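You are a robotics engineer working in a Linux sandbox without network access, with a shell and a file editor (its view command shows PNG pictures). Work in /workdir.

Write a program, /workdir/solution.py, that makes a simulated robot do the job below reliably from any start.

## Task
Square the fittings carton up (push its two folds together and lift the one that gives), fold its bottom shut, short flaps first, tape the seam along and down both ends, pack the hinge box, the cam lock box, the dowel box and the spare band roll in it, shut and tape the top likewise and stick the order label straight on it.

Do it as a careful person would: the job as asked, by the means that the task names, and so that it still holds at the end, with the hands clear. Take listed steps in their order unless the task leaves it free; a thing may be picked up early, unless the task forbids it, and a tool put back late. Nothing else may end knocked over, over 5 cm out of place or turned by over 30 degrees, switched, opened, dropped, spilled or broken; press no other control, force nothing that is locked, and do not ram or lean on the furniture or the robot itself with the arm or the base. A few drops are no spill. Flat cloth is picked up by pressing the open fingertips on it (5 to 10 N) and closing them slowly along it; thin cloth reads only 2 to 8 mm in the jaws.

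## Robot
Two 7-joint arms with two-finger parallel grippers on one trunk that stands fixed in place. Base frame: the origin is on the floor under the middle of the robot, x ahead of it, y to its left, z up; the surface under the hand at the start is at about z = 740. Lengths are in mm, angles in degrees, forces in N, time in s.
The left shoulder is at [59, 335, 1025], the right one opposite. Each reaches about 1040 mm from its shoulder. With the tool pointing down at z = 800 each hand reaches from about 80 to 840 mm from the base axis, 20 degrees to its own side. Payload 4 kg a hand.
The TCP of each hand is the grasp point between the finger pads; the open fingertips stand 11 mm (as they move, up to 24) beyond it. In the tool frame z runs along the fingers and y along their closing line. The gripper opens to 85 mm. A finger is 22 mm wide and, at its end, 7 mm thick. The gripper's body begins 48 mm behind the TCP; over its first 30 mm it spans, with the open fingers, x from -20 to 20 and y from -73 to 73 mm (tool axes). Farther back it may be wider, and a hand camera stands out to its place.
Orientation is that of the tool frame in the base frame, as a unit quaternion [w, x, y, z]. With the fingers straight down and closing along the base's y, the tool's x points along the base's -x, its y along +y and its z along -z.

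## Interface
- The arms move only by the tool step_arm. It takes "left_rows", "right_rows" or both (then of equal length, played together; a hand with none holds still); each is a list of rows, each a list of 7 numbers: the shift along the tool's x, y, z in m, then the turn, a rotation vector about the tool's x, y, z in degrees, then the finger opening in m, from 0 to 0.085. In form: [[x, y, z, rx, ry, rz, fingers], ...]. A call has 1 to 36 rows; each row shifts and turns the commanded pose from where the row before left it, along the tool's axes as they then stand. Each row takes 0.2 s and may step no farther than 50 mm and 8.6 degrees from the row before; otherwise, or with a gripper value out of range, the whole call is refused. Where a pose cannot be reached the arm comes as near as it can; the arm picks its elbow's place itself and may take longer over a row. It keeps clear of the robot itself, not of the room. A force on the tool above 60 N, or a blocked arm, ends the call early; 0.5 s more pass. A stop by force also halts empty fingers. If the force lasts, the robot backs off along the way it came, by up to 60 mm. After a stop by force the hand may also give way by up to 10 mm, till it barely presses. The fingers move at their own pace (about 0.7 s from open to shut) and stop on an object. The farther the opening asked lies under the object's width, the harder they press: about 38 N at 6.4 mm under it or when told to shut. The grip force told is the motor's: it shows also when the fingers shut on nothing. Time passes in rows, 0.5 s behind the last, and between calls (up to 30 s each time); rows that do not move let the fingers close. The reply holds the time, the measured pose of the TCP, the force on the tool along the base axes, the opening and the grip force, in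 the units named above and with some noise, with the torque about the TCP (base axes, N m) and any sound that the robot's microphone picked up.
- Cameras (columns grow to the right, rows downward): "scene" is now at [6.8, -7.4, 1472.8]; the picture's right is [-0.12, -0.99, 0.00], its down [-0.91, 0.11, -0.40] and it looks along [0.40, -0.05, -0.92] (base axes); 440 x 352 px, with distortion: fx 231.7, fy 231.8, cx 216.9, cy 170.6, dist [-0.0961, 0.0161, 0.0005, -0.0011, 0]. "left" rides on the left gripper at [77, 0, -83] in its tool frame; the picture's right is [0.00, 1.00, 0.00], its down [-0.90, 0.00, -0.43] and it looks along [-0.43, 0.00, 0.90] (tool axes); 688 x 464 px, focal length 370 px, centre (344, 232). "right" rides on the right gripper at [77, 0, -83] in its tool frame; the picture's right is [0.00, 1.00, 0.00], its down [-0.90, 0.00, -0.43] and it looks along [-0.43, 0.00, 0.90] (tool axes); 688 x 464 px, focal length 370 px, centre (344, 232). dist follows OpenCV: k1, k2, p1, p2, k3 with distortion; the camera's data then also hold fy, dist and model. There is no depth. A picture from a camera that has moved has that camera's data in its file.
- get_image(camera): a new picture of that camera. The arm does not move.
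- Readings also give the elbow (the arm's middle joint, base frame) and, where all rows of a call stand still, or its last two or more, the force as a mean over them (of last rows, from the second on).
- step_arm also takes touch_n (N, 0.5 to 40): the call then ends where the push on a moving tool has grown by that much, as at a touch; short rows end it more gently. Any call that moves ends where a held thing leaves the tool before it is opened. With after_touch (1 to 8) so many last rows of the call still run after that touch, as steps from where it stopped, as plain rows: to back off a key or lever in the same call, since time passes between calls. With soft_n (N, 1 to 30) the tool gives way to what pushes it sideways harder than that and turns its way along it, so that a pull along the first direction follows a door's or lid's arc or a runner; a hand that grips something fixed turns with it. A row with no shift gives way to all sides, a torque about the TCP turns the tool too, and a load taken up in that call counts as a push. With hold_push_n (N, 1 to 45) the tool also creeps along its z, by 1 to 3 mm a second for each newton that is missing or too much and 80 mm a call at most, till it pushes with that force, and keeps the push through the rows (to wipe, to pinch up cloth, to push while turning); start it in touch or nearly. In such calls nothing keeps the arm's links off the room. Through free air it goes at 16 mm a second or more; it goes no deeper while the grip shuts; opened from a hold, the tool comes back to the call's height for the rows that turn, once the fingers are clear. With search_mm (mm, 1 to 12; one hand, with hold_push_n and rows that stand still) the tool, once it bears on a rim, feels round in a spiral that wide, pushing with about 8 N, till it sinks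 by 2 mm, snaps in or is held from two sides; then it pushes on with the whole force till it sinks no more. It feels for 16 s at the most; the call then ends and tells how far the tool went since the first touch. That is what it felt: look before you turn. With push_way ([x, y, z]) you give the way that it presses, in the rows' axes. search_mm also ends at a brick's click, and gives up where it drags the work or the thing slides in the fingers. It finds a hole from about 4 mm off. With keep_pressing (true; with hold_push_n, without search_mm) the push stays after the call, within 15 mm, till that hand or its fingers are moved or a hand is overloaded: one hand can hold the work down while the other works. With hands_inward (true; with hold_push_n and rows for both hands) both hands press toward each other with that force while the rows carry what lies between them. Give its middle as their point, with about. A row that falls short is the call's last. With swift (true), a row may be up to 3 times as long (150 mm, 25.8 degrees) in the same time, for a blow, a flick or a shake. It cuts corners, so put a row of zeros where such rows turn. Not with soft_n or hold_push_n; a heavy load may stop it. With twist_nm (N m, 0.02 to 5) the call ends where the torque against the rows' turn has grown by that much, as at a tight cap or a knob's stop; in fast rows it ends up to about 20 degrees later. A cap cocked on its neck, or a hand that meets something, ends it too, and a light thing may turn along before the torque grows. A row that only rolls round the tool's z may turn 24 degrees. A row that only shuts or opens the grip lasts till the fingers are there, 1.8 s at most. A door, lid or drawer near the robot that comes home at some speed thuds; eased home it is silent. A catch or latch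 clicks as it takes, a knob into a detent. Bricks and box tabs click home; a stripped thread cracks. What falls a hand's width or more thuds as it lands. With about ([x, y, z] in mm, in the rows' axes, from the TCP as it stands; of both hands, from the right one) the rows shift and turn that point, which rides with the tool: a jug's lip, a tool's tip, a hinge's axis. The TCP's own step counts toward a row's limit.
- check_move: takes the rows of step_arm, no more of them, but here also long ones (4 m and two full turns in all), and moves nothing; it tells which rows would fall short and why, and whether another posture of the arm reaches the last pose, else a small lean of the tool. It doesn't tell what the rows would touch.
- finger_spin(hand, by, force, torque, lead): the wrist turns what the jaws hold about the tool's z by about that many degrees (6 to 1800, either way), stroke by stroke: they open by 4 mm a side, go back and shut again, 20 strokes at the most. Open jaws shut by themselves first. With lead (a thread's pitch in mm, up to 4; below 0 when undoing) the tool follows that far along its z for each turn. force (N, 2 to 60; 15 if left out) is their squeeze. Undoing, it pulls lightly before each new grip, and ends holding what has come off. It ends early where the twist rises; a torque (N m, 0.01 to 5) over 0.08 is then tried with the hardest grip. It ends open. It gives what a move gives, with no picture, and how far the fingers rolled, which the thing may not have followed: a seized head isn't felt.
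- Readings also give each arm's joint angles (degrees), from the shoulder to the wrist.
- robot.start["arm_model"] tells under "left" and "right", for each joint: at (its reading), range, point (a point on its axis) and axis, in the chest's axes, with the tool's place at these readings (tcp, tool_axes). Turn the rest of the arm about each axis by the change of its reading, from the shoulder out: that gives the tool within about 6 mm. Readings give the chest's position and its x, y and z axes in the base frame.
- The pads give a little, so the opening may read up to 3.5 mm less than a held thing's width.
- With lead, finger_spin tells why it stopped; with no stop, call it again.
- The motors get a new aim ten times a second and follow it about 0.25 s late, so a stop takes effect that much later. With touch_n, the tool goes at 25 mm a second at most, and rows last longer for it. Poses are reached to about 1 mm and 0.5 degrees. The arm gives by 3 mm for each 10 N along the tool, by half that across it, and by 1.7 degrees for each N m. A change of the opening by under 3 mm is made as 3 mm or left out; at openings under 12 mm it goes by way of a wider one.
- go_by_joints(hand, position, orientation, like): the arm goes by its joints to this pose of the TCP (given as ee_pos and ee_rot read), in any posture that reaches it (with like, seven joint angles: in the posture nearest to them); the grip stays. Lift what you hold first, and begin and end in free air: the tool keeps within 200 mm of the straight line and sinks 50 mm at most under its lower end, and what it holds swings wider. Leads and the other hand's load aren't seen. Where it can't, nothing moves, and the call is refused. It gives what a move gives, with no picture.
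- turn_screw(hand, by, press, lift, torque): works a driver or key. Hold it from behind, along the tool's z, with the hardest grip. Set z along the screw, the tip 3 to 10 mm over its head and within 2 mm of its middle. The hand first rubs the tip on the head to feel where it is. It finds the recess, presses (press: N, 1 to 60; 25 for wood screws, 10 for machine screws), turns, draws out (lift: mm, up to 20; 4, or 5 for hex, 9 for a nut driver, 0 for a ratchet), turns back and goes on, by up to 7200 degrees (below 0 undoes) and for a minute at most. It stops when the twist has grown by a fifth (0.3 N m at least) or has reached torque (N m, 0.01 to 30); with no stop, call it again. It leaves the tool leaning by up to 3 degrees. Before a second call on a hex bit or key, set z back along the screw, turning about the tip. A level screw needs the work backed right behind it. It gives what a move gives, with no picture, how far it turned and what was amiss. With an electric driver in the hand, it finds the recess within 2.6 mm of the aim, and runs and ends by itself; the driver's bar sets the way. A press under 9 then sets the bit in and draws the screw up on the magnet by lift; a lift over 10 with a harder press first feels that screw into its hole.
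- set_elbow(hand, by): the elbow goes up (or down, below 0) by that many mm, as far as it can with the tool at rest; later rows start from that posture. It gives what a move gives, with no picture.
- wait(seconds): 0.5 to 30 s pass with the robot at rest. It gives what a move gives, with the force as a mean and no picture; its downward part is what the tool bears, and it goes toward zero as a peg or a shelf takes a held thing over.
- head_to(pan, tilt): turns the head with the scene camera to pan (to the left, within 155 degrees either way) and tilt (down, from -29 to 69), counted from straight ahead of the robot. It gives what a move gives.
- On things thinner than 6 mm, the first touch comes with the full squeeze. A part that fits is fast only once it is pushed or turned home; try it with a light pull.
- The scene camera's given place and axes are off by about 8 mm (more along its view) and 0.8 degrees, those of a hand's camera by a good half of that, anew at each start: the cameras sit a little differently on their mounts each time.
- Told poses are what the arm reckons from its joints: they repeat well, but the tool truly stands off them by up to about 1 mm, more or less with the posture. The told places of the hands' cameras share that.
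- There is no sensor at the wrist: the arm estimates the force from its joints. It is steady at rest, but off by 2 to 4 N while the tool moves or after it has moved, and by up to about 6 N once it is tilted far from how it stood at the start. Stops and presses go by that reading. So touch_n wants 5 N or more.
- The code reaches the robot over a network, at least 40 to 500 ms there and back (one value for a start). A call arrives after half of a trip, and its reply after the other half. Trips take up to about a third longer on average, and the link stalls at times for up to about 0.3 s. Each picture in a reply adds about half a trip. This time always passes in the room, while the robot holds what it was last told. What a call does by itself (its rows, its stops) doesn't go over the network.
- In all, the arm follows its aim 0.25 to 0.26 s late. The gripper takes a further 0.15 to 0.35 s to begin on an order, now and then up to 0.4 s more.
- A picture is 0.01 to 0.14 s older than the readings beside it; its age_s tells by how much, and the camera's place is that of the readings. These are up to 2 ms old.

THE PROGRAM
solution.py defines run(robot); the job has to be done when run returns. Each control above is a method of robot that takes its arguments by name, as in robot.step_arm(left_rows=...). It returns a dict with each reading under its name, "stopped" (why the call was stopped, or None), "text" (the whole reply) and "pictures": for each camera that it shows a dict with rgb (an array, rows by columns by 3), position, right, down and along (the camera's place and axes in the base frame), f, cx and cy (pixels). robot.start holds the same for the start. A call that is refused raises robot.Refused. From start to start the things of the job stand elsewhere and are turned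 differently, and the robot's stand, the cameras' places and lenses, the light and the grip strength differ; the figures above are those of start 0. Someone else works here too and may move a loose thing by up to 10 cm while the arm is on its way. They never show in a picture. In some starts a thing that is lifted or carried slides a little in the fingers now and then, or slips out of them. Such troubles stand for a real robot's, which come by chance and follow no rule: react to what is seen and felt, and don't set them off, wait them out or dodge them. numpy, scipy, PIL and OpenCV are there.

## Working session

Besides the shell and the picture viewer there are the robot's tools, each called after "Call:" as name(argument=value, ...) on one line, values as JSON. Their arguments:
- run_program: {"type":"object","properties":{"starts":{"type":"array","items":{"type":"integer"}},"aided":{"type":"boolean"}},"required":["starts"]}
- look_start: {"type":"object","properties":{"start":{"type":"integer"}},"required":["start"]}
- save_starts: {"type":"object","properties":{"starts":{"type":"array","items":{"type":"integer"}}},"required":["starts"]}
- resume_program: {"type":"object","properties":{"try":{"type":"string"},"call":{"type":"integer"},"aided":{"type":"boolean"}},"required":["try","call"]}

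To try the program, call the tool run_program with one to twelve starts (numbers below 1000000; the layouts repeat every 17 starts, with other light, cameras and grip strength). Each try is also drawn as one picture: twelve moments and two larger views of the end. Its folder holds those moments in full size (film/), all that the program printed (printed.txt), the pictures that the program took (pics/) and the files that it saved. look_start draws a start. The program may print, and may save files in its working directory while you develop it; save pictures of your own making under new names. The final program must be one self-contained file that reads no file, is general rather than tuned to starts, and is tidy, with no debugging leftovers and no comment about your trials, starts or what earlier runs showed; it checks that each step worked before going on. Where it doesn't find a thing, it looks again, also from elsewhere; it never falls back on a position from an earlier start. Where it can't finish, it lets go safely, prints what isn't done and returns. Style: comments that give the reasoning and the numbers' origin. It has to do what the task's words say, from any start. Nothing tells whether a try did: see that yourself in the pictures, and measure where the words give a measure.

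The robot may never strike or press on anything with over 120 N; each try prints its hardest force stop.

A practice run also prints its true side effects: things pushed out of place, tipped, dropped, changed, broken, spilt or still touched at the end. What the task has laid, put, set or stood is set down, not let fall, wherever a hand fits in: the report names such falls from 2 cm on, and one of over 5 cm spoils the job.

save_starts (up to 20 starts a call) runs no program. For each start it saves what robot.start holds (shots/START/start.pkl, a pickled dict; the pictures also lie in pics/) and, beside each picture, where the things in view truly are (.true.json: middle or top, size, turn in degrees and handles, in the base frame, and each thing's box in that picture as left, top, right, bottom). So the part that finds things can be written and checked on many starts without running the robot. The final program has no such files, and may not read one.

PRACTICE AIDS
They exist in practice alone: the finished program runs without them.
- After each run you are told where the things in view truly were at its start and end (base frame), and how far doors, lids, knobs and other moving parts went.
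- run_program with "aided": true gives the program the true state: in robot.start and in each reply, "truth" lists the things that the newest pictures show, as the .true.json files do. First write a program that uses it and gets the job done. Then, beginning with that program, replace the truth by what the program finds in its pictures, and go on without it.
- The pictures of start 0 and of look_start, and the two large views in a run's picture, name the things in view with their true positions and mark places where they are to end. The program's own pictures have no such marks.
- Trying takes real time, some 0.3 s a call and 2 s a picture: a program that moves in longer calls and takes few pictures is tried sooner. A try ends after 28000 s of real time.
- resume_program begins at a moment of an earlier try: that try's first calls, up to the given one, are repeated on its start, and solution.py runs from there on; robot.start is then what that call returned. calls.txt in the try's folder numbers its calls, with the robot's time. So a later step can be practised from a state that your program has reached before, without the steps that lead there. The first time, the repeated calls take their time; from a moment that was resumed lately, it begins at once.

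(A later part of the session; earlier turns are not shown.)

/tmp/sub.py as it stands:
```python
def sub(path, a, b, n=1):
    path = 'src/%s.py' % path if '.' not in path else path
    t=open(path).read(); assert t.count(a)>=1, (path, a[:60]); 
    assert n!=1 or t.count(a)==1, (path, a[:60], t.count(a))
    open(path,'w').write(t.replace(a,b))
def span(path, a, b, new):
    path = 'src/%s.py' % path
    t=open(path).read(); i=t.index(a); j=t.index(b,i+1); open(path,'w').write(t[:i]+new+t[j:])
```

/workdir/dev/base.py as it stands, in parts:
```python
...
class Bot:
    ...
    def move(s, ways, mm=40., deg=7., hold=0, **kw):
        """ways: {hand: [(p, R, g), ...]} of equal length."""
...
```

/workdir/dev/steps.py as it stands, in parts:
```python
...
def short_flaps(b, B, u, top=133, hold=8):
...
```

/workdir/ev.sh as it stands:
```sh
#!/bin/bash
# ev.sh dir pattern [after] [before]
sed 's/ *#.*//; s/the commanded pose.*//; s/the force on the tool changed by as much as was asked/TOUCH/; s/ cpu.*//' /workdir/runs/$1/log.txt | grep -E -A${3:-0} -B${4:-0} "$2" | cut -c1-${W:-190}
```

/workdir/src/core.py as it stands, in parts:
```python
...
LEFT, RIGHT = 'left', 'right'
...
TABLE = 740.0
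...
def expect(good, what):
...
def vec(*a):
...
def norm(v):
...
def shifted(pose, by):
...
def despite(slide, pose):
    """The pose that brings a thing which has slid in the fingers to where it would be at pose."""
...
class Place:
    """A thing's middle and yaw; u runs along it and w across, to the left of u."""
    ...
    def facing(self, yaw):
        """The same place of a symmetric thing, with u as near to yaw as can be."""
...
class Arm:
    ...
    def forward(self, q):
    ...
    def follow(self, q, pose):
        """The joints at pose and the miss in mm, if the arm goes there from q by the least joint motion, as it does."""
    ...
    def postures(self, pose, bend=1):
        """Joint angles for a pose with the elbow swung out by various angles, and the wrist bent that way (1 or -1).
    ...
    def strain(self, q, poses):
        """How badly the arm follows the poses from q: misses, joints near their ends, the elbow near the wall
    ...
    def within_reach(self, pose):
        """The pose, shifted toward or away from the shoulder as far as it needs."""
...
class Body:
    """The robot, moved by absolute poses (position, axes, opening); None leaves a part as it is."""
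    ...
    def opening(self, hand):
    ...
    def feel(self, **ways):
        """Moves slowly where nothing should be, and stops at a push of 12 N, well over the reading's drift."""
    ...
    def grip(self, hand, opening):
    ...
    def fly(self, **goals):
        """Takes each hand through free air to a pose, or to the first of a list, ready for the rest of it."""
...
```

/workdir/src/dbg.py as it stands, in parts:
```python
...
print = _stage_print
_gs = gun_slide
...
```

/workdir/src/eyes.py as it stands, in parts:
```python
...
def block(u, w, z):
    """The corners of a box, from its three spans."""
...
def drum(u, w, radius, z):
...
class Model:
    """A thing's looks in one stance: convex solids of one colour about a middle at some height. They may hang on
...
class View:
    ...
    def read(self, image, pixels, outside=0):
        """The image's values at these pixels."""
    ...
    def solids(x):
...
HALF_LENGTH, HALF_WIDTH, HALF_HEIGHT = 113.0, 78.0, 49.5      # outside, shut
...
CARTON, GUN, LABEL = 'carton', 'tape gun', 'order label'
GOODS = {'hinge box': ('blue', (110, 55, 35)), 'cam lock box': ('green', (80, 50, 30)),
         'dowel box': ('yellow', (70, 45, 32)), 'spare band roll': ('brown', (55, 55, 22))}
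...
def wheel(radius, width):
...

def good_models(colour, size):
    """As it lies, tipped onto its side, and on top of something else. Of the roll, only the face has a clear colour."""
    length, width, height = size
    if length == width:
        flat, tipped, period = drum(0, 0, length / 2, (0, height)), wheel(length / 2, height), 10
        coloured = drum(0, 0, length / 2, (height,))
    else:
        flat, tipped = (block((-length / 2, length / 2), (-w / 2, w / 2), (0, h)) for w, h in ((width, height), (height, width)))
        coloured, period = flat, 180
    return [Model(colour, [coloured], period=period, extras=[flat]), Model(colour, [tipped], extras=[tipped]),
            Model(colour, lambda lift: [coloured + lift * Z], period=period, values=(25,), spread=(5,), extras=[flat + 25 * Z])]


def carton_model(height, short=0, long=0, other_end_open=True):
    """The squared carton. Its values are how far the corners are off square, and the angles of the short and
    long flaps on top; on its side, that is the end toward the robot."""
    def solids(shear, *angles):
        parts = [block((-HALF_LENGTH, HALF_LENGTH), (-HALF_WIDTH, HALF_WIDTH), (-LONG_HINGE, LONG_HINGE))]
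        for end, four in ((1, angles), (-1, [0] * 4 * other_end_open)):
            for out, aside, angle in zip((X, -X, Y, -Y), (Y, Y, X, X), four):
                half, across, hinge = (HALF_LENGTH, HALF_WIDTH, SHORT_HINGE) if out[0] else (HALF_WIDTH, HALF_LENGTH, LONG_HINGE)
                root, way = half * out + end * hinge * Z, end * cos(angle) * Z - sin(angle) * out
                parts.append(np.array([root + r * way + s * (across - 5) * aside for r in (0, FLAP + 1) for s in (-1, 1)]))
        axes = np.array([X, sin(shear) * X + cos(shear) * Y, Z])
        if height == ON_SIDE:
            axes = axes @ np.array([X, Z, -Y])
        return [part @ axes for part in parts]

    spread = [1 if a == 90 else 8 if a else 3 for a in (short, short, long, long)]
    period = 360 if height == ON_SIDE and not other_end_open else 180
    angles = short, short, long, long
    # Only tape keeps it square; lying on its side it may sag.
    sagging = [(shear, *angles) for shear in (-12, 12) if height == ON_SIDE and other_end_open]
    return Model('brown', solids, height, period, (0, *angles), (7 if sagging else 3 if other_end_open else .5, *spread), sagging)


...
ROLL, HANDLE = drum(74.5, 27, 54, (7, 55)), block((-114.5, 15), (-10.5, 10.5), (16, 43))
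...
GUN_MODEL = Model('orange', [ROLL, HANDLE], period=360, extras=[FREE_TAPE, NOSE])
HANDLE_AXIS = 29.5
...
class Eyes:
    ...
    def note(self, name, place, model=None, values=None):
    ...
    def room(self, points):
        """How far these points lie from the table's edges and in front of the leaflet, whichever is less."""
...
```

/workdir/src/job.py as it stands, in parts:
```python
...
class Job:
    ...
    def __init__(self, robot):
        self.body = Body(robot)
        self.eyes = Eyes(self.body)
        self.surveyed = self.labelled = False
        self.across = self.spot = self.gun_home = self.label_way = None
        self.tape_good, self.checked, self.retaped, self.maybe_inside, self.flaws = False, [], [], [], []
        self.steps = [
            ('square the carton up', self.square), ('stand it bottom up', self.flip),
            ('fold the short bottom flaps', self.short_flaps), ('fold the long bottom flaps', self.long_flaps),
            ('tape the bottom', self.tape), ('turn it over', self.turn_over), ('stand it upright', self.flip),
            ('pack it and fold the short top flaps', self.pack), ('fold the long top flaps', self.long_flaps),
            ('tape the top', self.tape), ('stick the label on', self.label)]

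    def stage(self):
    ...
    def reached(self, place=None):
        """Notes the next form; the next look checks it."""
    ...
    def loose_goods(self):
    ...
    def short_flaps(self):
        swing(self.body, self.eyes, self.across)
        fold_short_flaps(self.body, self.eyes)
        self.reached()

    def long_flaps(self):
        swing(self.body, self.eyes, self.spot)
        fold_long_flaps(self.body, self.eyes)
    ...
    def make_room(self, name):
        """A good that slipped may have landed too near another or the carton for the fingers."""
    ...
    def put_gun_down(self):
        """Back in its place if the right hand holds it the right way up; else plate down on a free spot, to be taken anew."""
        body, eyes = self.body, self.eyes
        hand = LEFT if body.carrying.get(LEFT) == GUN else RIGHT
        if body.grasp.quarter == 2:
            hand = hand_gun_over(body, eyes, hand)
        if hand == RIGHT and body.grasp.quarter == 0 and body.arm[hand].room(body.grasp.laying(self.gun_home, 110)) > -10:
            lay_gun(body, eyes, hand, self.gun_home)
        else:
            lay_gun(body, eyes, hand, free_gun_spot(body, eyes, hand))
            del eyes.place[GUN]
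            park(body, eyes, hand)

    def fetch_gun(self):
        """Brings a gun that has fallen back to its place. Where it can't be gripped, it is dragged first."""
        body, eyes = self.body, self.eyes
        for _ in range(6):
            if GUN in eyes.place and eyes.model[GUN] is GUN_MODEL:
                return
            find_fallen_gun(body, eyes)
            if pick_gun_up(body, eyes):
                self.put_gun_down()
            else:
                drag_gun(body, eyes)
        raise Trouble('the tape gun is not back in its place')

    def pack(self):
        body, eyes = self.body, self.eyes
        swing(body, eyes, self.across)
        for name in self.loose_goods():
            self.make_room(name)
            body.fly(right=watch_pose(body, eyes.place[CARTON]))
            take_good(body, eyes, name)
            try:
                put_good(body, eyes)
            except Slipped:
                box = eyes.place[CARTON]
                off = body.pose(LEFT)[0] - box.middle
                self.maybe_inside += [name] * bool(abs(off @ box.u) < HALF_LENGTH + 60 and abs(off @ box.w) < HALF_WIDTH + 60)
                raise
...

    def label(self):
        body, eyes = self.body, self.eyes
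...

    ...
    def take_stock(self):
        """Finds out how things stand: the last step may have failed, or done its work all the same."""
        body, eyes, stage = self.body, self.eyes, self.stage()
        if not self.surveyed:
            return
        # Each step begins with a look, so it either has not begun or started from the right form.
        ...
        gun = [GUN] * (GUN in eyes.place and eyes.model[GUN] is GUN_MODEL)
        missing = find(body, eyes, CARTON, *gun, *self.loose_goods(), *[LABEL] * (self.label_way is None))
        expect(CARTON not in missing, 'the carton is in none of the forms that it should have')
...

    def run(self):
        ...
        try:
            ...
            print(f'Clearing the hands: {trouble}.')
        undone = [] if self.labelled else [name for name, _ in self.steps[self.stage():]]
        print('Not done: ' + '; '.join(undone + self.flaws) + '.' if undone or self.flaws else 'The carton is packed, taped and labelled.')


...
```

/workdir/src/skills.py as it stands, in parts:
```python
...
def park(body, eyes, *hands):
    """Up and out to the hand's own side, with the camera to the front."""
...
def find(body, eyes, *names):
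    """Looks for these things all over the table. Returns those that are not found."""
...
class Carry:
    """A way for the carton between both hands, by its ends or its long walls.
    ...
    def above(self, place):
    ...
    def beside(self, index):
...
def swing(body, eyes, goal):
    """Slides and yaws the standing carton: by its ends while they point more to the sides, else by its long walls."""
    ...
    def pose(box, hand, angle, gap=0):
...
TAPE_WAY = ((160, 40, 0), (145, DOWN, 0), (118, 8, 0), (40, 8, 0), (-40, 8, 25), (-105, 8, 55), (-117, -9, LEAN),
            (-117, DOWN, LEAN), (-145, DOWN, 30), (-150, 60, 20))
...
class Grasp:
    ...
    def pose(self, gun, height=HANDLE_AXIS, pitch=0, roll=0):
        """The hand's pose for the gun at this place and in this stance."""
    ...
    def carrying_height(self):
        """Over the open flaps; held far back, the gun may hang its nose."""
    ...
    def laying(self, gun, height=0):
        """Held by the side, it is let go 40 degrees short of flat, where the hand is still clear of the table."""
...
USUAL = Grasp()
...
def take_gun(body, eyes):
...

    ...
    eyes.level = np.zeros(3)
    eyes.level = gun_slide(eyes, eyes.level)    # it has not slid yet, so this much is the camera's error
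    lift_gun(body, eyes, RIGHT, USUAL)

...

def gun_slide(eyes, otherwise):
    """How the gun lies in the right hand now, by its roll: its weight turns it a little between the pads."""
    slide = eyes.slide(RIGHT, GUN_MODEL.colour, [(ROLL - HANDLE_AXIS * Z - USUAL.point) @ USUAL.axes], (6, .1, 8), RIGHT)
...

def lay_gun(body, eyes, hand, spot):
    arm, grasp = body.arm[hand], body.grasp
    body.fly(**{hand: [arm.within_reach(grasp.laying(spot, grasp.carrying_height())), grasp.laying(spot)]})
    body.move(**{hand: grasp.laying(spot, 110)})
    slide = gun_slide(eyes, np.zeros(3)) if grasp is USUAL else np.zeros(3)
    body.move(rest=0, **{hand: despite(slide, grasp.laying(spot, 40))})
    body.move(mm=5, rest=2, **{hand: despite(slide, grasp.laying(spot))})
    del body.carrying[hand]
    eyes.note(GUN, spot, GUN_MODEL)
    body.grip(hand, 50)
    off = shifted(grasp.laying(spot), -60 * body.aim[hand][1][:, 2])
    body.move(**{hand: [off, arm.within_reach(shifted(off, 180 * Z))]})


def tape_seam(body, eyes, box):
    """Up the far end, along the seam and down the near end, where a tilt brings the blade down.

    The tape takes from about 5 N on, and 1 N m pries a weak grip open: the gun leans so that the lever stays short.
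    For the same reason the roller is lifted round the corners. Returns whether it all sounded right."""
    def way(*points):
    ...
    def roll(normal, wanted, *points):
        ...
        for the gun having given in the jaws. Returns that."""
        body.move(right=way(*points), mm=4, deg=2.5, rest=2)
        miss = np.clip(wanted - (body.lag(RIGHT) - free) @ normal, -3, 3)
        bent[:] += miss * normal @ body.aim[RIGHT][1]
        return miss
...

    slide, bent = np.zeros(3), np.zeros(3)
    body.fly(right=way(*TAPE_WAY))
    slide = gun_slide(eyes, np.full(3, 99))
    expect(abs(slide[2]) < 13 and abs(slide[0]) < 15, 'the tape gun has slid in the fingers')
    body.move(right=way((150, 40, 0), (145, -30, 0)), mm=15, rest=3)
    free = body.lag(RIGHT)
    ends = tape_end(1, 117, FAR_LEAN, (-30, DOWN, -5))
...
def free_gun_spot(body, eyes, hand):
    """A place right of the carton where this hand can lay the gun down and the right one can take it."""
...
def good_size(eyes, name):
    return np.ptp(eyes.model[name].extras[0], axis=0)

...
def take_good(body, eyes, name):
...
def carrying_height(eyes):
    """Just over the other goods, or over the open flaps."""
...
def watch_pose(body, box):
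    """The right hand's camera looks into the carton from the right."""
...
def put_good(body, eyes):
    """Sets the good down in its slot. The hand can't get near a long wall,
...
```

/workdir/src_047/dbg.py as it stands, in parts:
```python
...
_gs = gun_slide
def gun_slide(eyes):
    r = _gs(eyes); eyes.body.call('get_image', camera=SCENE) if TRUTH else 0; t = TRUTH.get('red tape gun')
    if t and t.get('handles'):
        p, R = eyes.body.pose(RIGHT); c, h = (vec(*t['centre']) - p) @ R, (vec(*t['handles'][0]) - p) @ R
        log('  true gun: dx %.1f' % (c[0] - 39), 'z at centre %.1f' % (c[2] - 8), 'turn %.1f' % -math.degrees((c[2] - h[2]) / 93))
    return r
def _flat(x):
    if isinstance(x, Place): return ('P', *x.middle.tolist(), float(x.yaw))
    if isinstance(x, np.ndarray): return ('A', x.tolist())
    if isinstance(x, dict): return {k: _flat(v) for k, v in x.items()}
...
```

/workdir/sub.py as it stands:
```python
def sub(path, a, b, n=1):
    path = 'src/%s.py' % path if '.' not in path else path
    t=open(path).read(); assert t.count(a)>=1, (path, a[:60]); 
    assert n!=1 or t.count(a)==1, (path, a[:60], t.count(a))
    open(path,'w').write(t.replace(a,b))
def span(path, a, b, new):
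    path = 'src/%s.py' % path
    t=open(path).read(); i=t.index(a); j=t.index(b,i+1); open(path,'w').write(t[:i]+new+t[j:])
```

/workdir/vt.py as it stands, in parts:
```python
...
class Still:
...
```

```bash
cd /workdir && cat > ed.py <<'EOF'
from sub import *
span('eyes', 'def good_models(', 'def carton_model(', '''def good_models(colour, size):
    """As it lies, tipped onto its side, and on top of something else. Of the roll, only the face has a clear colour."""
    length, width, height = size
    if length == width:
        flat, tipped = drum(0, 0, length / 2, (height,)), wheel(length / 2, height)
        period, dark = 10, [drum(0, 0, length / 2, (0, height))]
    else:
        flat, tipped = (block((-length / 2, length / 2), (-w / 2, w / 2), (0, h)) for w, h in ((width, height), (height, width)))
        period, dark = 180, []
    return [Model(colour, [flat], period=period, extras=dark), Model(colour, [tipped]),
            Model(colour, lambda lift: [flat + lift * Z], TABLE, period, (25,), (5,), extras=[s + 25 * Z for s in dark])]


''')
sub('skills', '''    return np.ptp(eyes.model[name].extras[0], axis=0)''', '''    model = eyes.model[name]
    return np.ptp(np.vstack([*model.solids(*model.values), *model.extras]), axis=0)''')

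# --- 3: a gun that slides late
span('skills', 'def lay_gun(', 'def tape_seam(', '''def lay_gun(body, eyes, hand, spot):
    """Where it can't be seen how the gun hangs, the hand feels its way down. Returns whether it surely lies at spot."""
    arm, grasp = body.arm[hand], body.grasp
    body.fly(**{hand: [arm.within_reach(grasp.laying(spot, grasp.carrying_height())), grasp.laying(spot)]})
    seen = gun_slide(eyes) if grasp is USUAL else None
    slide = np.zeros(3) if seen is None else seen
    if seen is not None:
        body.move(mm=25, rest=0, **{hand: despite(slide, grasp.laying(spot, 70))})
    early = body.move(mm=5, touch=14, **{hand: despite(slide, grasp.laying(spot, 20))})
    if not early:
        body.move(mm=5, rest=2, **{hand: despite(slide, grasp.laying(spot))})
    del body.carrying[hand]
    body.grip(hand, 50)
    off = shifted(body.aim[hand], -60 * body.aim[hand][1][:, 2])
    body.move(**{hand: [off, arm.within_reach(shifted(off, 180 * Z))]})
    return not early and (seen is not None or grasp is not USUAL)


''')
span('skills', 'def gun_slide(', 'def lay_gun(', '''def gun_slide(eyes):
    """How the gun lies in the right hand now, by its roll: its weight turns it a little between the pads.

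    None if the roll is nowhere near where it should be."""
    slide = eyes.slide(RIGHT, GUN_MODEL.colour, [(ROLL - HANDLE_AXIS * Z - USUAL.point) @ USUAL.axes], (6, .1, 8), RIGHT)
    return None if slide is None else slide - eyes.level


''')
sub('skills', '''    eyes.level = gun_slide(eyes, eyes.level)    # it has not slid yet, so this much is the camera's error
''', '''    if (slide := gun_slide(eyes)) is not None:
        eyes.level = slide      # it has not slid yet, so this much is the camera's error
''')
sub('skills', '''        body.move(right=way(*points), mm=4, deg=2.5, rest=2)
        miss = np''', '''        body.move(right=way(*points), mm=4, deg=2.5, rest=2)
        expect(body.opening(RIGHT) < 27, 'the tape gun has caught on something')
        miss = np''')
sub('skills', '''    slide, bent = np.zeros(3), np.zeros(3)
    body.fly(right=way(*TAPE_WAY))
    slide = gun_slide(eyes, np.full(3, 99))
    expect(abs(slide[2]) < 13 and abs(slide[0]) < 15, 'the tape gun has slid in the fingers')
    body.move(right=way((150, 40, 0), (145, -30, 0)), mm=15, rest=3)
    free''', '''    def seen_slide():
        seen = gun_slide(eyes)
        expect(seen is not None and abs(seen[0]) < 15 and abs(seen[2]) < 13, 'the tape gun has slid in the fingers')
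        return seen

    slide, bent = np.zeros(3), np.zeros(3)
    body.fly(right=way((160, 90, 0), *TAPE_WAY))
    slide = seen_slide()
    body.move(right=way((150, 40, 0)), mm=15, rest=0)
    body.feel(right=way((145, -30, 0)))
    slide = seen_slide()
    body.move(right=way((145, -30, 0)), mm=5, rest=2)
    free''')
span('job', '''        if hand == RIGHT and body.grasp.quarter == 0 and''', '    def fetch_gun', '''        home = hand == RIGHT and body.grasp.quarter == 0 and body.arm[hand].room(body.grasp.laying(self.gun_home, 110)) > -10
        if lay_gun(body, eyes, hand, self.gun_home if home else free_gun_spot(body, eyes, hand)) and home:
            eyes.note(GUN, self.gun_home, GUN_MODEL)
        else:
            park(body, eyes, hand)

''')
sub('job', '''            self.reached()
        self.put_gun_down()
''', '''            self.reached()
        self.put_gun_down()
        self.fetch_gun()
''')
sub('dbg', '''def gun_slide(eyes, otherwise):
    hand = RIGHT; r = _gs(eyes, otherwise);''', '''def gun_slide(eyes):
    hand = RIGHT; r = _gs(eyes);''')
EOF
python3 ed.py; ./ev.sh 056_start4 "== 9" 60 | cut -c1-150 | head -70
```

```text
== 9 tape the top call 414
415 hold_shut:1401  l[552 162 979] e[1 1 1] F[1 -1 2] g56/0 r[585 -21 1056] e[0 0 0] F[-1 -0 -0] g85/0 | 651,212,790 y-15 t90 W 91 . 89 B 89 . 90 90 T
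  see carton 0.6 l+r+s sh [58 58 15 12 10] [629 139 790] y-14.8 form 9 [1 81 73 53 53] moved [1 -1] 0 
419 hold_shut:1402  l[552 159 918] e[-1 -0 -0] F[3 -1 1] g56/0 | 651,212,790 y-15 t90 W 91 91 89 B . 89 90 . T 88 88 52 52
420 hold_shut:1403  l[553 158 859] e[0 -1 11] F[-1 2 21] g59/7 | 651,212,790 y-15 t90 W 91 91 89 B . 89 90 . T 90 90 90 90
421 take_gun:1412  r[673 -147 1017] e[-0 -1 0] F[-0 -0 0] g50/0 | 651,212,790 y-15 t90 W 91 91 89 B . 89 90 . T 90 90 90 90
  see tape g 1.0 r sh [96] [673 -147 740] y-5.0   moved [0 0] -0 err [-0 0] 0.0
423 take_gun:1412  r[673 -146 847] e[-1 0 0] F[-1 -0 -0] g50/0 | 651,212,790 y-15 t90 W 91 91 89 B . 89 90 . T 90 90 90 90
  see tape g 0.9 r sh [91] [673 -147 740] y-4.9   moved [0 -0] 0 err [-0 0] 0.1
425 take_gun:1413  r[673 -147 777] e[0 -0 0] F[-2 1 0] g50/0 | 651,212,790 y-15 t90 W 91 91 89 B . 89 90 . T 90 90 90 90
426 take_gun:1414  r[674 -146 777] e[0 1 0] F[-1 0 -1] g22/20 | 651,212,790 y-15 t90 W 91 91 89 B . 89 90 . T 90 90 90 90
  fit slide [-0 -0 0] -0.0 [1.  0.  1.6] 98.2 114
  -> gun_slide [1.  0.  1.6]
  true gun: dx -0.1 z at centre 0.2 turn -0.2
  lift right 0 0
429 lift_gun:1425  r[674 -146 807] e[0 1 -0] F[-1 -1 -6] g22/21 | 651,212,790 y-15 t90 W 91 91 89 B . 89 90 . T 90 90 90 90
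430 lift_gun:1426  r[649 -154 1062] e[0 0 -1] F[-0 -2 -4] g22/21 | 651,212,790 y-15 t90 W 91 91 89 B . 89 90 . T 90 90 90 90
431 tape_seam:1480  r[811 83 1060] e[-1 0 1] F[-0 -2 -4] g22/21 | 651,212,790 y-15 t90 W 91 91 89 B . 89 90 . T 90 90 90 90
432 by_joints:386 J r[812 83 1060] e[-0 0 1] F[-1 -1 -5] g22/21 | 651,212,790 y-15 t90 W 91 91 89 B . 89 90 . T 90 90 90 90
  fit slide [-0 0 0] 0.0 [2.8 0.  1.7] 73.3 116
  -> gun_slide [ 1.8 -0.   0.1]
  true gun: dx -0.4 z at centre 0.6 turn -0.9
435 tape_seam:1483  r[798 87 992] e[-0 0 1] F[0 -0 1] g22/21 | 651,212,790 y-15 t90 W 91 91 89 B . 89 90 . T 90 90 90 90
436 roll:1461  r[754 98 994] e[1 -1 1] F[1 -3 3] g22/21 | 651,212,790 y-15 t90 W 91 91 89 B . 89 90 . T 90 90 90 90
437 roll:1461  r[751 98 995] e[1 -1 1] F[3 -2 3] g22/21 | 651,212,790 y-15 t90 W 91 91 89 B . 89 90 . T 90 90 90 90
438 roll:1461  r[750 99 994] e[2 -1 1] F[2 -2 2] g22/21 | 651,212,790 y-15 t90 W 91 91 89 B . 89 90 . T 90 90 90 90  rip
439 roll:1461  r[748 99 994] e[2 -1 1] F[2 -3 3] g22/20 | 651,212,790 y-15 t90 W 91 91 89 B . 89 90 . T 90 90 90 90
440 tape_end:1474  r[746 99 1013] e[2 -1 -5] F[2 -1 -6] g22/21 | 651,212,790 y-15 t90 W 91 91 89 B . 89 90 . T 90 90 90 90
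441 roll:1461  r[746 100 995] e[1 -1 1] F[2 -1 3] g22/20 | 651,212,790 y-15 t90 W 91 91 89 B . 89 90 . T 90 90 90 90
442 roll:1461  r[744 100 994] e[2 -1 1] F[3 -2 3] g22/21 | 651,212,790 y-15 t90 W 91 91 89 B . 89 90 . T 90 90 90 90
443 roll:1461  r[741 101 995] e[2 -1 1] F[3 -2 2] g23/21 | 651,212,790 y-15 t90 W 91 91 89 B . 89 90 . T 90 90 90 90
444 roll:1461  r[738 102 994] e[2 -1 1] F[3 -2 2] g23/21 | 651,212,790 y-15 t90 W 91 91 89 B . 89 90 . T 90 90 90 90
445 tape_end:1474  r[736 103 1013] e[3 -1 -5] F[2 -3 -6] g24/21 | 651,212,790 y-15 t90 W 91 91 89 B . 89 90 . T 90 90 90 90
446 roll:1461  r[735 102 994] e[2 -1 1] F[3 -2 3] g24/21 | 651,212,790 y-15 t90 W 91 91 89 B . 89 90 . T 90 90 90 90
447 roll:1461  r[733 103 994] e[2 -1 1] F[3 -3 3] g24/21 | 651,212,790 y-15 t90 W 91 91 89 B . 89 90 . T 90 90 90 90
448 roll:1461  r[732 102 994] e[4 -3 1] F[5 -3 3] g24/20 | 651,212,790 y-15 t90 W 91 91 89 B . 89 90 . T 90 90 90 90
449 tape_end:1474  r[730 104 1012] e[3 -2 -6] F[3 -2 -6] g24/21 | 651,212,790 y-15 t90 W 91 91 89 B . 89 90 . T 90 90 90 90
450 roll:1461  r[731 103 1028] e[3 -2 -4] F[5 -2 -3] g26/21 | 651,212,790 y-15 t90 W 91 91 89 B . 89 90 . T 90 90 90 90  rip, snap, rip, snap, rip
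451 roll:1461  r[678 116 1024] e[7 -4 -4] F[8 -3 -5] g34/21 | 651,212,790 y-15 t90 W 91 91 89 B . 89 90 . T 90 90 90 90
452 tape_seam:1490  l[552 160 899] e[0 0 0] F[2 -1 2] g54/0 | 527,248,790 y-16 t90 W 91 91 89 B . 89 90 . T 88 88 53 52 STOP stopped in row 3 (left ha
453 tape_seam:1490  l[553 160 899] e[0 -0 0] F[2 -2 2] g57/0 r[671 120 1028] e[-0 -0 -0] F[-2 -0 -4] g22/21 | 527,248,790 y-16 t90 W 91 91 89 B . 89 9
454 tape_seam:1491  l[578 256 898] e[0 0 -0] F[2 -0 2] g57/0 | 526,292,790 y-3 t90 W 91 91 89 B . 89 90 . T 88 87 49 52
455 tape_seam:1492  l[650 217 894] e[0 -0 -1] F[0 1 5] g60/0 | 534,286,790 y-9 t90 W 91 91 89 B . 89 90 . T 88 88 57 52
456 tape_seam:1493  l[646 203 872] e[1 -0 2] F[2 -1 5] g60/0 | 536,284,790 y-11 t90 W 91 91 89 B . 89 90 . T 88 89 79 52
457 tape_seam:1494  l[646 201 859] e[0 -2 9] F[0 -1 16] g62/2 | 536,284,790 y-11 t90 W 91 91 89 B . 89 90 . T 90 90 90 52
458 roll:1461  r[540 154 1014] e[6 -3 2] F[7 -4 -3] g27/21 | 536,284,790 y-11 t90 W 91 91 89 B . 89 90 . T 90 90 90 65  snap
459 roll:1461  r[520 158 1011] e[5 -3 2] F[7 -2 -2] g27/20 | 536,284,790 y-11 t90 W 91 91 88 B . 89 90 . T 90 90 90 74
460 tape_seam:1496  r[398 192 961] e[5 -1 3] F[7 -2 -1] g30/21 | 536,285,790 y-11 t90 W 91 91 88 B . 89 90 . T 90 90 90 83
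461 tape_seam:1498  r[332 210 892] e[0 0 1] F[-0 -0 1] g25/21 | 536,285,790 y-11 t90 W 91 91 88 B . 89 90 . T 90 90 90 77
462 roll:1461  r[342 206 892] e[-0 -0 0] F[0 -2 1] g25/20 | 536,285,790 y-11 t90 W 91 91 88 B . 89 90 . T 90 90 90 77
463 roll:1461  r[344 206 892] e[-0 0 1] F[-2 -2 0] g25/21 | 536,285,790 y-11 t90 W 91 91 88 B . 89 90 . T 90 90 90 77
464 roll:1461  r[348 205 892] e[-0 0 1] F[-2 -2 0] g25/21 | 536,285,790 y-11 t90 W 91 91 88 B . 89 90 . T 90 90 90 77
465 roll:1461  r[351 204 892] e[-0 -0 1] F[-1 -2 -0] g25/20 | 536,285,790 y-11 t90 W 91 91 88 B . 89 90 . T 90 90 90 77
466 tape_end:1474  r[354 203 857] e[-0 -0 2] F[0 -1 3] g28/21 | 536,285,790 y-11 t90 W 91 91 88 B . 89 90 . T 90 90 90 78
467 roll:1461  r[353 204 891] e[-1 -0 -0] F[-2 -3 -0] g22/21 | 536,285,790 y-11 t90 W 91 91 88 B . 89 90 . T 90 90 90 56
468 roll:1461  r[356 203 891] e[-0 -0 -0] F[-2 -4 -1] g22/20 | 536,285,790 y-11 t90 W 91 91 88 B . 89 90 . T 90 90 90 56
469 roll:1461  r[359 202 891] e[-1 -0 -0] F[-3 -4 -1] g22/21 | 536,285,790 y-11 t90 W 91 91 88 B . 89 90 . T 90 90 90 56
470 roll:1461  r[362 201 890] e[-0 -0 -1] F[-2 -3 -1] g22/21 | 536,285,790 y-11 t90 W 91 91 88 B . 89 90 . T 90 90 90 56
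471 tape_end:1474  r[363 201 861] e[-2 1 6] F[-5 -2 10] g25/21 | 536,285,790 y-11 t90 W 91 91 88 B . 89 90 . T 90 90 90 75
472 roll:1461  r[365 200 890] e[-0 -0 -1] F[0 -2 -5] g22/21 | 536,285,790 y-11 t90 W 91 91 88 B . 89 90 . T 90 90 90 53
473 roll:1461  r[368 200 890] e[-0 0 -1] F[-1 -1 -5] g22/21 | 536,285,790 y-11 t90 W 91 91 88 B . 89 90 . T 90 90 90 53
```

```bash
cd /workdir && ./ev.sh 056_start4 "== 9" 140 | sed 's/|.*T / T /' | cut -c1-150 | sed -n '74,112p'; ./ev.sh 056_start10 "== 9" 32 | sed 's/|.*T / T /' | tail -13
```

```text
  -> tape_seam False
486 lay_gun:1437  r[659 -152 1070] e[1 0 1] F[-0 -0 -3] g22/21  T 87 87 49 42
487 lay_gun:1438  r[672 -142 902] e[1 6 14] F[1 5 14] g84/14  T 87 87 49 42
  fit slide [-0 -0 0] -0.0 [-4.3 -0.  16.6] 22.9 131
  -> gun_slide [0. 0. 0.]
  true gun: dx -20.1 z at centre 69.5 turn -45.8
490 lay_gun:1440  r[680 -141 900] e[0 0 0] F[1 -6 10] g77/15  T 87 87 49 42 STOP stopped in row 2 (right hand): the force on the tool passed its 
!! Trying to tape the top: stopped in row 2 (right hand): the force on the tool passed its limit at 81 N (the readings are from after the stop); 
491 let_go:2233  l[637 270 1073] e[-1 2 -0] F[0 -0 2] g59/0  T 87 87 49 42
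492 let_go:2233  r[622 -164 1127] e[-0 -1 -9] F[0 -1 -5] g22/21  T 87 87 49 42
493 let_go:2234  l[500 410 1080] e[0 1 0] F[3 0 1] g59/0  T 87 87 49 42
494 by_joints:386 J l[501 409 1080] e[1 0 -0] F[2 -0 1] g59/0  T 87 87 49 42
495 lay_gun:1437  r[658 -149 1060] e[-1 3 -9] F[-1 1 -4] g22/21  T 87 87 49 42
496 lay_gun:1438  r[669 -147 1002] e[0 0 0] F[0 -1 -0] g25/20  T 87 87 49 42 STOP stopped in row 5 (right hand): the force on the tool passed its
!! Trying to stick the label on: stopped in row 5 (right hand): the force on the tool passed its limit at 60 N (the readings are from after the stop);
497 let_go:2233  l[489 408 1113] e[-0 -1 0] F[2 1 0] g59/0  T 87 87 49 42
498 let_go:2233  r[611 -166 1135] e[-1 -1 -0] F[-0 -1 -4] g25/20  T 87 87 49 42
499 let_go:2234  l[500 409 1080] e[-0 0 0] F[3 0 2] g59/0  T 87 87 49 42
500 lay_gun:1437  r[658 -152 1071] e[-1 -0 1] F[-0 -1 -5] g25/20  T 87 87 49 42
501 lay_gun:1438  r[674 -150 995] e[0 0 0] F[-1 -3 -1] g25/19  T 87 87 49 42 STOP stopped in row 5 (right hand): the force on the tool passed its
!! Trying to stick the label on: stopped in row 5 (right hand): the force on the tool passed its limit at 93 N (the readings are from after the stop);
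502 let_go:2233  l[487 408 1113] e[-0 0 -0] F[3 0 1] g59/0  T 87 87 49 42
503 let_go:2233  r[616 -169 1134] e[-1 0 -2] F[0 -1 -4] g25/20  T 87 87 49 42
504 let_go:2234  l[500 410 1079] e[0 1 -1] F[2 1 1] g59/0  T 87 87 49 42
505 lay_gun:1437  r[658 -150 1068] e[-1 2 -1] F[-0 -1 -4] g25/20  T 87 87 49 42
506 lay_gun:1438  r[675 -150 996] e[0 0 0] F[1 -2 1] g26/20  T 87 87 49 42 STOP stopped in row 5 (right hand): the force on the tool passed its l
!! Trying to stick the label on: stopped in row 5 (right hand): the force on the tool passed its limit at 100 N (the readings are from after the stop)
507 let_go:2233  l[489 410 1112] e[-0 1 0] F[3 -1 0] g59/0  T 87 87 49 42
508 let_go:2233  r[617 -165 1134] e[-1 4 -2] F[-1 -1 -5] g25/19  T 87 87 49 42
509 let_go:2234  l[499 410 1080] e[-1 1 -0] F[1 1 1] g59/0  T 87 87 49 42
510 lay_gun:1437  r[657 -147 1068] e[-1 4 -2] F[-2 0 -3] g25/19  T 87 87 49 42
511 lay_gun:1438  r[670 -142 994] e[0 0 0] F[-3 5 2] g26/20  T 87 87 49 42 STOP stopped in row 5 (right hand): the force on the tool passed its l
!! Trying to stick the label on: stopped in row 5 (right hand): the force on the tool passed its limit at 92 N (the readings are from after the stop);
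512 let_go:2233  l[487 409 1113] e[-0 -0 0] F[2 2 1] g59/0  T 87 87 49 42
513 let_go:2233  r[614 -168 1134] e[1 -5 -2] F[-0 -1 -3] g25/19  T 87 87 49 42
514 let_go:2234  l[500 409 1080] e[0 -0 0] F[3 0 0] g59/0  T 87 87 49 42
515 lay_gun:1437  r[660 -156 1068] e[2 -4 -1] F[-0 -1 -4] g25/20  T 87 87 49 42
516 lay_gun:1438  r[675 -150 996] e[0 0 0] F[-0 -3 2] g25/19  T 87 87 49 42 STOP stopped in row 5 (right hand): the force on the tool passed its 
!! Trying to stick the label on: stopped in row 5 (right hand): the force on the tool passed its limit at 73 N (the readings are from after the stop);
  -> gun_slide [-0.5 -0.  -0.8]
  true gun: dx 0.6 z at centre 0.9 turn -0.5
431 tape_seam:1483  r[756 143 988] e[-0 0 -0] F[1 0 -5] g22/29  T 90 90 90 90
432 roll:1461  r[712 149 991] e[3 -2 0] F[6 -1 -4] g22/28  T 90 90 90 90  rip
433 tape_end:1474  r[712 148 1016] e[3 -2 -0] F[5 -1 -5] g22/29  T 90 90 90 90  rip, rip, rip
434 roll:1461  r[708 150 1033] e[-1 -1 6] F[3 1 5] g22/28  T 90 90 90 90  rip
435 roll:1461  r[651 160 1033] e[-0 -1 5] F[3 0 3] g22/29  T 90 90 90 90  rip, rip
436 tape_seam:1490  l[504 192 899] e[0 0 0] F[-2 1 -2] g56/0  T 90 90 90 90 STOP stopped in row 3 (left hand): the held thing left the tool; 
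437 tape_seam:1490  l[504 192 899] e[-0 -1 0] F[-2 1 -2] g56/0 r[652 160 1033] e[-0 -0 5] F[2 -0 4] g22/30  T 90 90 90 90
438 tape_seam:1491  l[521 292 898] e[-0 0 -0] F[-2 -2 -0] g56/0  T 90 90 90 90
439 tape_seam:1492  l[595 260 894] e[-1 0 -0] F[-2 -3 -2] g60/0  T 90 90 90 90
440 tape_seam:1493  l[593 245 870] e[0 0 0] F[-1 -0 0] g60/0  T 90 90 90 90
441 tape_seam:1494  l[594 244 860] e[1 -1 10] F[-5 2 18] g61/3  T 90 90 90 90
```

```bash
cd /workdir && cat > ed.py <<'EOF'
from sub import *
sub('skills', '''    body.fly(right=way((160, 90, 0), *TAPE_WAY))
    slide = seen_slide()
    body.move(right=way((150, 40, 0)), mm=15, rest=0)
    body.feel(right=way((145, -30, 0)))
''', '''    body.fly(right=way(*TAPE_WAY))
    slide = seen_slide()
    body.feel(right=way((150, 40, 0), (145, -30, 0)))
''')
sub('skills', '''    early = body.move(mm=5, touch=14, **{hand: despite(slide, grasp.laying(spot, 20))})
    if not early:
        body.move(mm=5, rest=2, **{hand: despite(slide, grasp.laying(spot))})
    del body.carrying[hand]
    body.grip(hand, 50)
''', '''    # A gun that comes down on its nose stops the hand, or pries the jaws open.
    askew = body.move(mm=5, touch=14, **{hand: despite(slide, grasp.laying(spot, 20))}) or body.opening(hand) > 48
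    if not askew:
        body.move(mm=5, rest=2, **{hand: despite(slide, grasp.laying(spot))})
    del body.carrying[hand]
    body.grip(hand, 85 if askew else 50)
''')
sub('skills', 'return not early and (seen', 'return not askew and (seen')
# --- 2: lost goods
sub('job', '''        self.tape_good, self.checked, self.retaped, self.maybe_inside, self.flaws = False, [], [], [], []
''', '''        self.tape_good, self.checked, self.retaped = False, [], []
        self.maybe_inside, self.lost, self.flaws = [], [], []
''')
span('job', '    def pack(self):', '    def label(self):', '''    def locate(self, *names):
        """Finds these things anew. A good that shows inside the open carton is packed; so is one that slipped over it
        and does not show outside. Returns those that are not found."""
        eyes = self.eyes
        missing = find(self.body, eyes, *names)
        for name in set(names) & set(GOODS):
            inside = name in self.maybe_inside if name in missing else self.stage() == 7 and self.over_carton(eyes.place[name].middle, 0)
            self.lost = [other for other in self.lost if other != name] + [name] * (name in missing and not inside)
            if inside or name in missing:
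                eyes.place.pop(name, None)
        return missing

    def over_carton(self, point, margin):
        box = self.eyes.place[CARTON]
        return abs((point - box.middle) @ box.u) < HALF_LENGTH + margin and abs((point - box.middle) @ box.w) < HALF_WIDTH + margin

    def pack_loose_goods(self):
        body, eyes = self.body, self.eyes
        for name in self.loose_goods():
            self.make_room(name)
            body.fly(right=watch_pose(body, eyes.place[CARTON]))
            take_good(body, eyes, name)
            try:
                put_good(body, eyes)
            except Slipped:
                if self.over_carton(body.pose(LEFT)[0], 60):
                    self.maybe_inside.append(name)
                raise

    def pack(self):
        swing(self.body, self.eyes, self.across)
        self.pack_loose_goods()
        if self.lost:       # they may have been hidden by the others
            self.locate(*self.lost)
            self.pack_loose_goods()
        self.short_flaps()

''')
span('job', '''        missing = find(body, eyes, CARTON, *gun''', '''        self.fetch_gun()

    def run''', '''        missing = self.locate(CARTON, *gun, *self.loose_goods(), *[LABEL] * (self.label_way is None))
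        expect(CARTON not in missing, 'the carton is in none of the forms that it should have')
        if GUN in missing:
            del eyes.place[GUN]
''')
sub('job', '''        body, eyes, stage = self.body, self.eyes, self.stage()
        if not self.surveyed:
            return''', '''        eyes, stage = self.eyes, self.stage()
        if not self.surveyed:
            return''')
sub('job', '''        undone = [] if self.labelled else [name for name, _ in self.steps[self.stage():]]
        print('Not done: ' + '; '.join(undone + self.flaws) + '.' if undone or self.flaws else 'The carton is packed, taped and labelled.')''',
'''        undone = [] if self.labelled else [name for name, _ in self.steps[self.stage():]]
        undone += self.flaws + [f'the {name} was dropped and not found again' for name in self.lost]
        print('Not done: ' + '; '.join(undone) + '.' if undone else 'The carton is packed, taped and labelled.')''')
EOF
python3 ed.py; W=250; grep -n "did not get" runs/056_start7/log.txt | head -3; grep -B12 -m1 "did not get" runs/056_start7/log.txt | sed 's/|.*#/#/' | cut -c1-250
```

```text
215:!! Trying to turn it over: the left hand did not get where it was sent.
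213 carry:1249  l[697 243 872] e[-0 -0 -0] F[-2 0 -0] g60/0 r[527 77 868] e[0 0 -0] F[0 4 -0] g59/0 # t497 [-24 74 -52 41 6 84 -35] [39 37 -1 117 4 -22 -1]
214 carry:1250  l[714 262 1046] e[-1 -0 1] F[-1 0 -0] g60/0 r[507 61 1044] e[0 0 1] F[-1 1 -0] g59/0 # t499 [-27 67 -58 31 -3 94 -32] [82 18 43 112 -1 6 5]
215 carry:1237  l[490 290 1043] e[-0 -1 -0] F[1 0 1] g60/0 r[732 24 1046] e[0 0 0] F[-1 4 -0] g59/0 # t503 [-90 36 -99 127 30 16 31] [7 56 -7 39 -48 74 -34]
216 by_joints:386 J l[490 290 1043] e[-0 -0 -1] F[1 -1 2] g60/0 # t507 [-93 24 -91 127 -31 17 92]
  see carton 0.7 l+r+s sh [65 10 18 66 17] [612 161 864] y-47.6 form 5 [-0 90 90 90 90] moved [-2 2] -1 err [0 1] -0.6 cpu 1.3
220 carry:1239  l[491 293 980] e[0 1 0] F[-1 -1 0] g60/0 r[730 25 981] e[0 -0 0] F[-2 2 1] g59/0 # t517 [-76 45 -85 118 22 30 154] [10 62 -4 34 -44 78 -40]
221 carry:1239  l[509 274 873] e[-1 -0 -1] F[-1 -0 0] g60/0 r[713 45 872] e[0 0 -0] F[-2 2 1] g59/0 # t525 [-60 65 -87 122 78 43 164] [13 67 -3 40 -43 70 -38]
222 carry:1239  l[509 274 873] e[-0 0 -0] F[-1 -0 0] g60/0 r[713 45 873] e[0 0 1] F[-2 3 1] g59/0 # t526 [-60 65 -87 122 78 43 164] [13 67 -3 40 -43 70 -38]
  see carton 1.0 s sh [96] [613 161 864] y-46.6 form 5 [0 90 90 90 90] moved [0 0] 1 err [1 1] 0.4 cpu 0.1
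224 carry:1244  l[525 258 873] e[-2 3 -1] F[-8 6 2] g57/1 r[700 59 873] e[6 -6 1] F[4 -3 -0] g57/0 # t528 [-56 65 -86 119 78 43 163] [14 65 -3 45 -43 67 -38]
225 carry:1245  l[526 256 872] e[-3 4 -1] F[-9 7 2] g61/1 r[700 59 873] e[7 -7 1] F[6 -4 -2] g61/0 # t529 [-55 64 -86 119 78 43 162] [14 64 -3 46 -43 66 -38]
226 carry:1247  l[547 264 872] e[-87 0 -1] F[-6 7 1] g61/1 r[686 41 872] e[56 25 0] F[4 -4 1] g61/2 # t531 [-52 85 -104 111 82 69 176] [14 56 -3 64 -49 52 -35]
!! Trying to turn it over: the left hand did not get where it was sent.
```

```bash
cd /workdir && grep "^!!" runs/056_start9/log.txt runs/056_start15/log.txt | cut -c1-160; grep -B12 -A8 -m1 "Trying to stick" runs/056_start9/log.txt | sed 's/|.*#/#/' | cut -c1-230; grep -B6 -m1 "in the way" runs/056_start15/log.txt | sed 's/|.*#/#/' | cut -c1-230
```

```text
runs/056_start9/log.txt:!! Trying to stick the label on: the left hand did not get where it was sent.
runs/056_start9/log.txt:!! The carton is packed, taped and labelled.
runs/056_start15/log.txt:!! Trying to square the carton up: the spare band roll is not in the fingers.
runs/056_start15/log.txt:!! Trying to square the carton up: the spare band roll is not in the fingers.
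runs/056_start15/log.txt:!! Trying to square the carton up: something is in the way.
runs/056_start15/log.txt:!! Trying to pack it and fold the short top flaps: the spare band roll is not in the fingers.
runs/056_start15/log.txt:!! Trying to pack it and fold the short top flaps: the spare band roll is not in the fingers.
runs/056_start15/log.txt:!! The carton is packed, taped and labelled.
436 by_joints:386 J l[460 178 966] e[0 -0 -0] F[2 -0 -0] g85/0 # t1003 [44 14 1 119 48 45 -158]
  see carton 0.6 l+s sh [64 64 33 64 4] [625 157 790] y-14.0 form 10 [-0 90 90 90 90] moved [3 -2] 0  cpu 0.8
  -> bare_seam 0.0 0.0
  -> label_spot [625 157 790] y-14
440 settle:412  l[460 179 1151] e[-0 1 1] F[2 1 -1] g85/0 # t1007 [42 3 -1 94 33 72 -131]
441 by_joints:386 J l[460 178 1149] e[-0 -0 -1] F[3 -2 2] g85/0 # t1018 [46 3 2 95 -146 -72 48]
442 settle:415  l[459 178 966] e[-1 0 -0] F[3 1 -2] g85/0 # t1020 [45 14 3 119 -132 -44 22]
443 take_label:1840  l[654 -284 959] e[0 0 -1] F[4 1 1] g26/0 r[713 -361 1111] e[-0 -0 2] F[1 1 -0] g85/0 # t1026 [69 62 40 85 -173 38 -130] [-24 37 -43 55 25 72 -11]
  see order  1.0 r sh [100] [732 -338 815] y-345.7   moved [-0 0] 0 err [-1 -0] 0.3 cpu 0.0
445 take_label:1840  l[653 -285 868] e[-1 -1 4] F[4 -2 1] g26/0 # t1028 [82 92 78 84 -176 45 -175]
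  see order  1.0 r sh [100] [732 -338 815] y-345.7   moved [0 -0] -0 err [-1 -0] 0.3 cpu 0.0
447 take_label:1842  l[652 -287 864] e[-34 28 44] F[6 -1 2] g26/0 # t1030 [82 92 78 83 -176 44 -175]
!! Trying to stick the label on: the left hand did not get where it was sent.
448 let_go:2233  r[700 -363 1142] e[-0 0 -1] F[1 1 0] g85/0 # t1031 [-25 35 -44 52 23 77 -10]
449 let_go:2233  l[628 -262 1068] e[1 1 1] F[2 -2 1] g26/0 # t1034 [80 55 62 90 -152 37 -158]
450 let_go:2234  l[502 413 1081] e[2 1 1] F[3 -0 -1] g26/0 # t1042 [53 17 88 99 -30 66 41]
451 settle:412  l[502 413 1150] e[2 1 0] F[0 -1 -3] g26/0 # t1043 [55 16 91 87 -27 77 36]
452 by_joints:386 J l[499 412 1150] e[-1 0 0] F[3 0 -2] g26/0 # t1051 [-74 18 -82 85 20 73 -6]
453 settle:415  l[500 412 1080] e[-0 -0 -0] F[1 -2 1] g26/0 # t1053 [-73 20 -79 96 23 61 -10]
454 let_go:2237  r[500 -308 1080] e[-0 0 -0] F[1 0 1] g85/0 # t1055 [-40 8 -50 98 10 57 -12]
455 by_joints:386 J r[500 -307 1080] e[0 1 -0] F[1 0 -1] g85/0 # t1058 [-59 19 -82 98 29 62 -30]
53 clear:2064  r[500 -408 1080] e[-0 -0 0] F[0 -0 0] g85/0 # t148 [-74 30 -93 97 39 67 -24]
54 take_good:1700  l[636 233 970] e[0 -1 0] F[1 0 2] g85/0 # t152 [-14 53 -61 59 44 89 26]
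  see cam lo 1.0 l sh [62 9 100 9 14 8 11 11 6 43 48 47 8 15 4 [637 234 740] y-60.8   moved [1 0] 0 err [0 1] 0.2 cpu 0.3
56 take_good:1700  l[637 234 824] e[-0 -0 -1] F[1 -0 2] g76/0 # t156 [-15 62 -57 71 51 72 20]
  see cam lo 0.9 l sh [91] [637 234 740] y-60.7   moved [0 0] 0 err [0 1] 0.3 cpu 0.0
58 take_good:1702  l[638 235 784] e[0 0 0] F[1 -2 2] g76/0 # t160 [-15 65 -54 72 53 68 19]
!! Trying to square the carton up: something is in the way.
```

```bash
cd /workdir && cat > t12.py <<'EOF'
from vt import *
exec(open('src/skills.py').read())
np.set_printoptions(precision=0, suppress=True, linewidth=160)
b=Body(Still(7)); arm=b.arm[LEFT]
st=eval(open(sorted(glob.glob('runs/056_start7/state*.txt'),key=lambda f:int(re.findall(r'\d+',f)[-1]))[5]).read())
print(st['call'], st['job']['across'], st['job']['spot'])
start=Place(612,161,864,-47.6); end=Place(*st['job']['across'][1:]).facing(-47.6)
plan=Carry(b,start,end,True,False); print(plan.inner, plan.tilt)
poses=[plan.above(plan.start)[LEFT], plan.beside(0)[LEFT]]+plan.poses(0)[LEFT]
for q0 in (vec(-90,36,-99,127,30,16,31), vec(-93,24,-91,127,-31,17,92)):
    q=q0; print('strain',arm.strain(q,poses))
    for p in poses: q,m=arm.follow(q,p); print('  ',q,round(m))
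for bend in (1,-1):
    for q in arm.postures(poses[0],bend): print(bend,q,round(arm.strain(q,poses)), round(norm(arm.forward((vec(-90,36,-99,127,30,16,31) + q) / 2)[0] - poses[0][0])))
EOF
python3 t12.py
```

```text
193 ('P', 634.0, 140.0, 864.0, -90.0) ('P', 598.0, 180.0, 864.0, -15.0)
{'left': False, 'right': False} {'left': 0, 'right': 30}
strain 129.36043491589706
   [-126.    1. -115.  118.  -34.   36.  -87.] 110
   [-150.  -28. -113.  119.  -68.   66.  -59.] 0
   [-152.  -39. -122.  121.  -82.   63.  -52.] 1
   [-158.  -43. -125.  111.  -77.   70.  -49.] 0
   [-163.  -47. -128.   99.  -72.   77.  -47.] 0
   [-168.  -51. -131.   86.  -68.   84.  -46.] 0
   [-171.  -56. -134.   72.  -65.   90.  -46.] 0
strain 324.9542298862576
   [ -79.   36. -104.  116.   45.   42.  175.] 120
   [-67.  58. -96. 119.  61.  47. 175.] 5
   [-55.  59. -81. 120.  75.  35. 165.] 0
   [-54.  80. -98. 110.  77.  61. 175.] 36
   [ -47.   95. -114.   99.   81.   83.  175.] 115
   [ -39.  101. -125.   86.   85.   97.  175.] 197
   [ -31.  101. -132.   72.   88.  105.  175.] 283
1 [ -91.   11.  -91.  118.  -11.   31. -117.] 2 19
1 [ -87.   21.  -97.  117.   17.   31. -144.] 0 9
1 [ -82.   30. -102.  117.   36.   36. -163.] 15 7
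1 [ -66.   55. -118.  118.   69.   66.  166.] 325 45
-1 [-91.  11. -91. 117. 169. -31.  63.] 61 119
-1 [ -87.   21.  -97.  117. -163.  -31.   36.] 28 133
-1 [ -82.   30. -102.  118. -144.  -36.   17.] 10 145
-1 [ -78.   38. -107.  118. -130.  -44.    4.] 7 163
-1 [ -73.   46. -112.  118. -119.  -53.   -6.] 7 186
-1 [ -66.   55. -118.  118. -111.  -66.  -14.] 7 215
```

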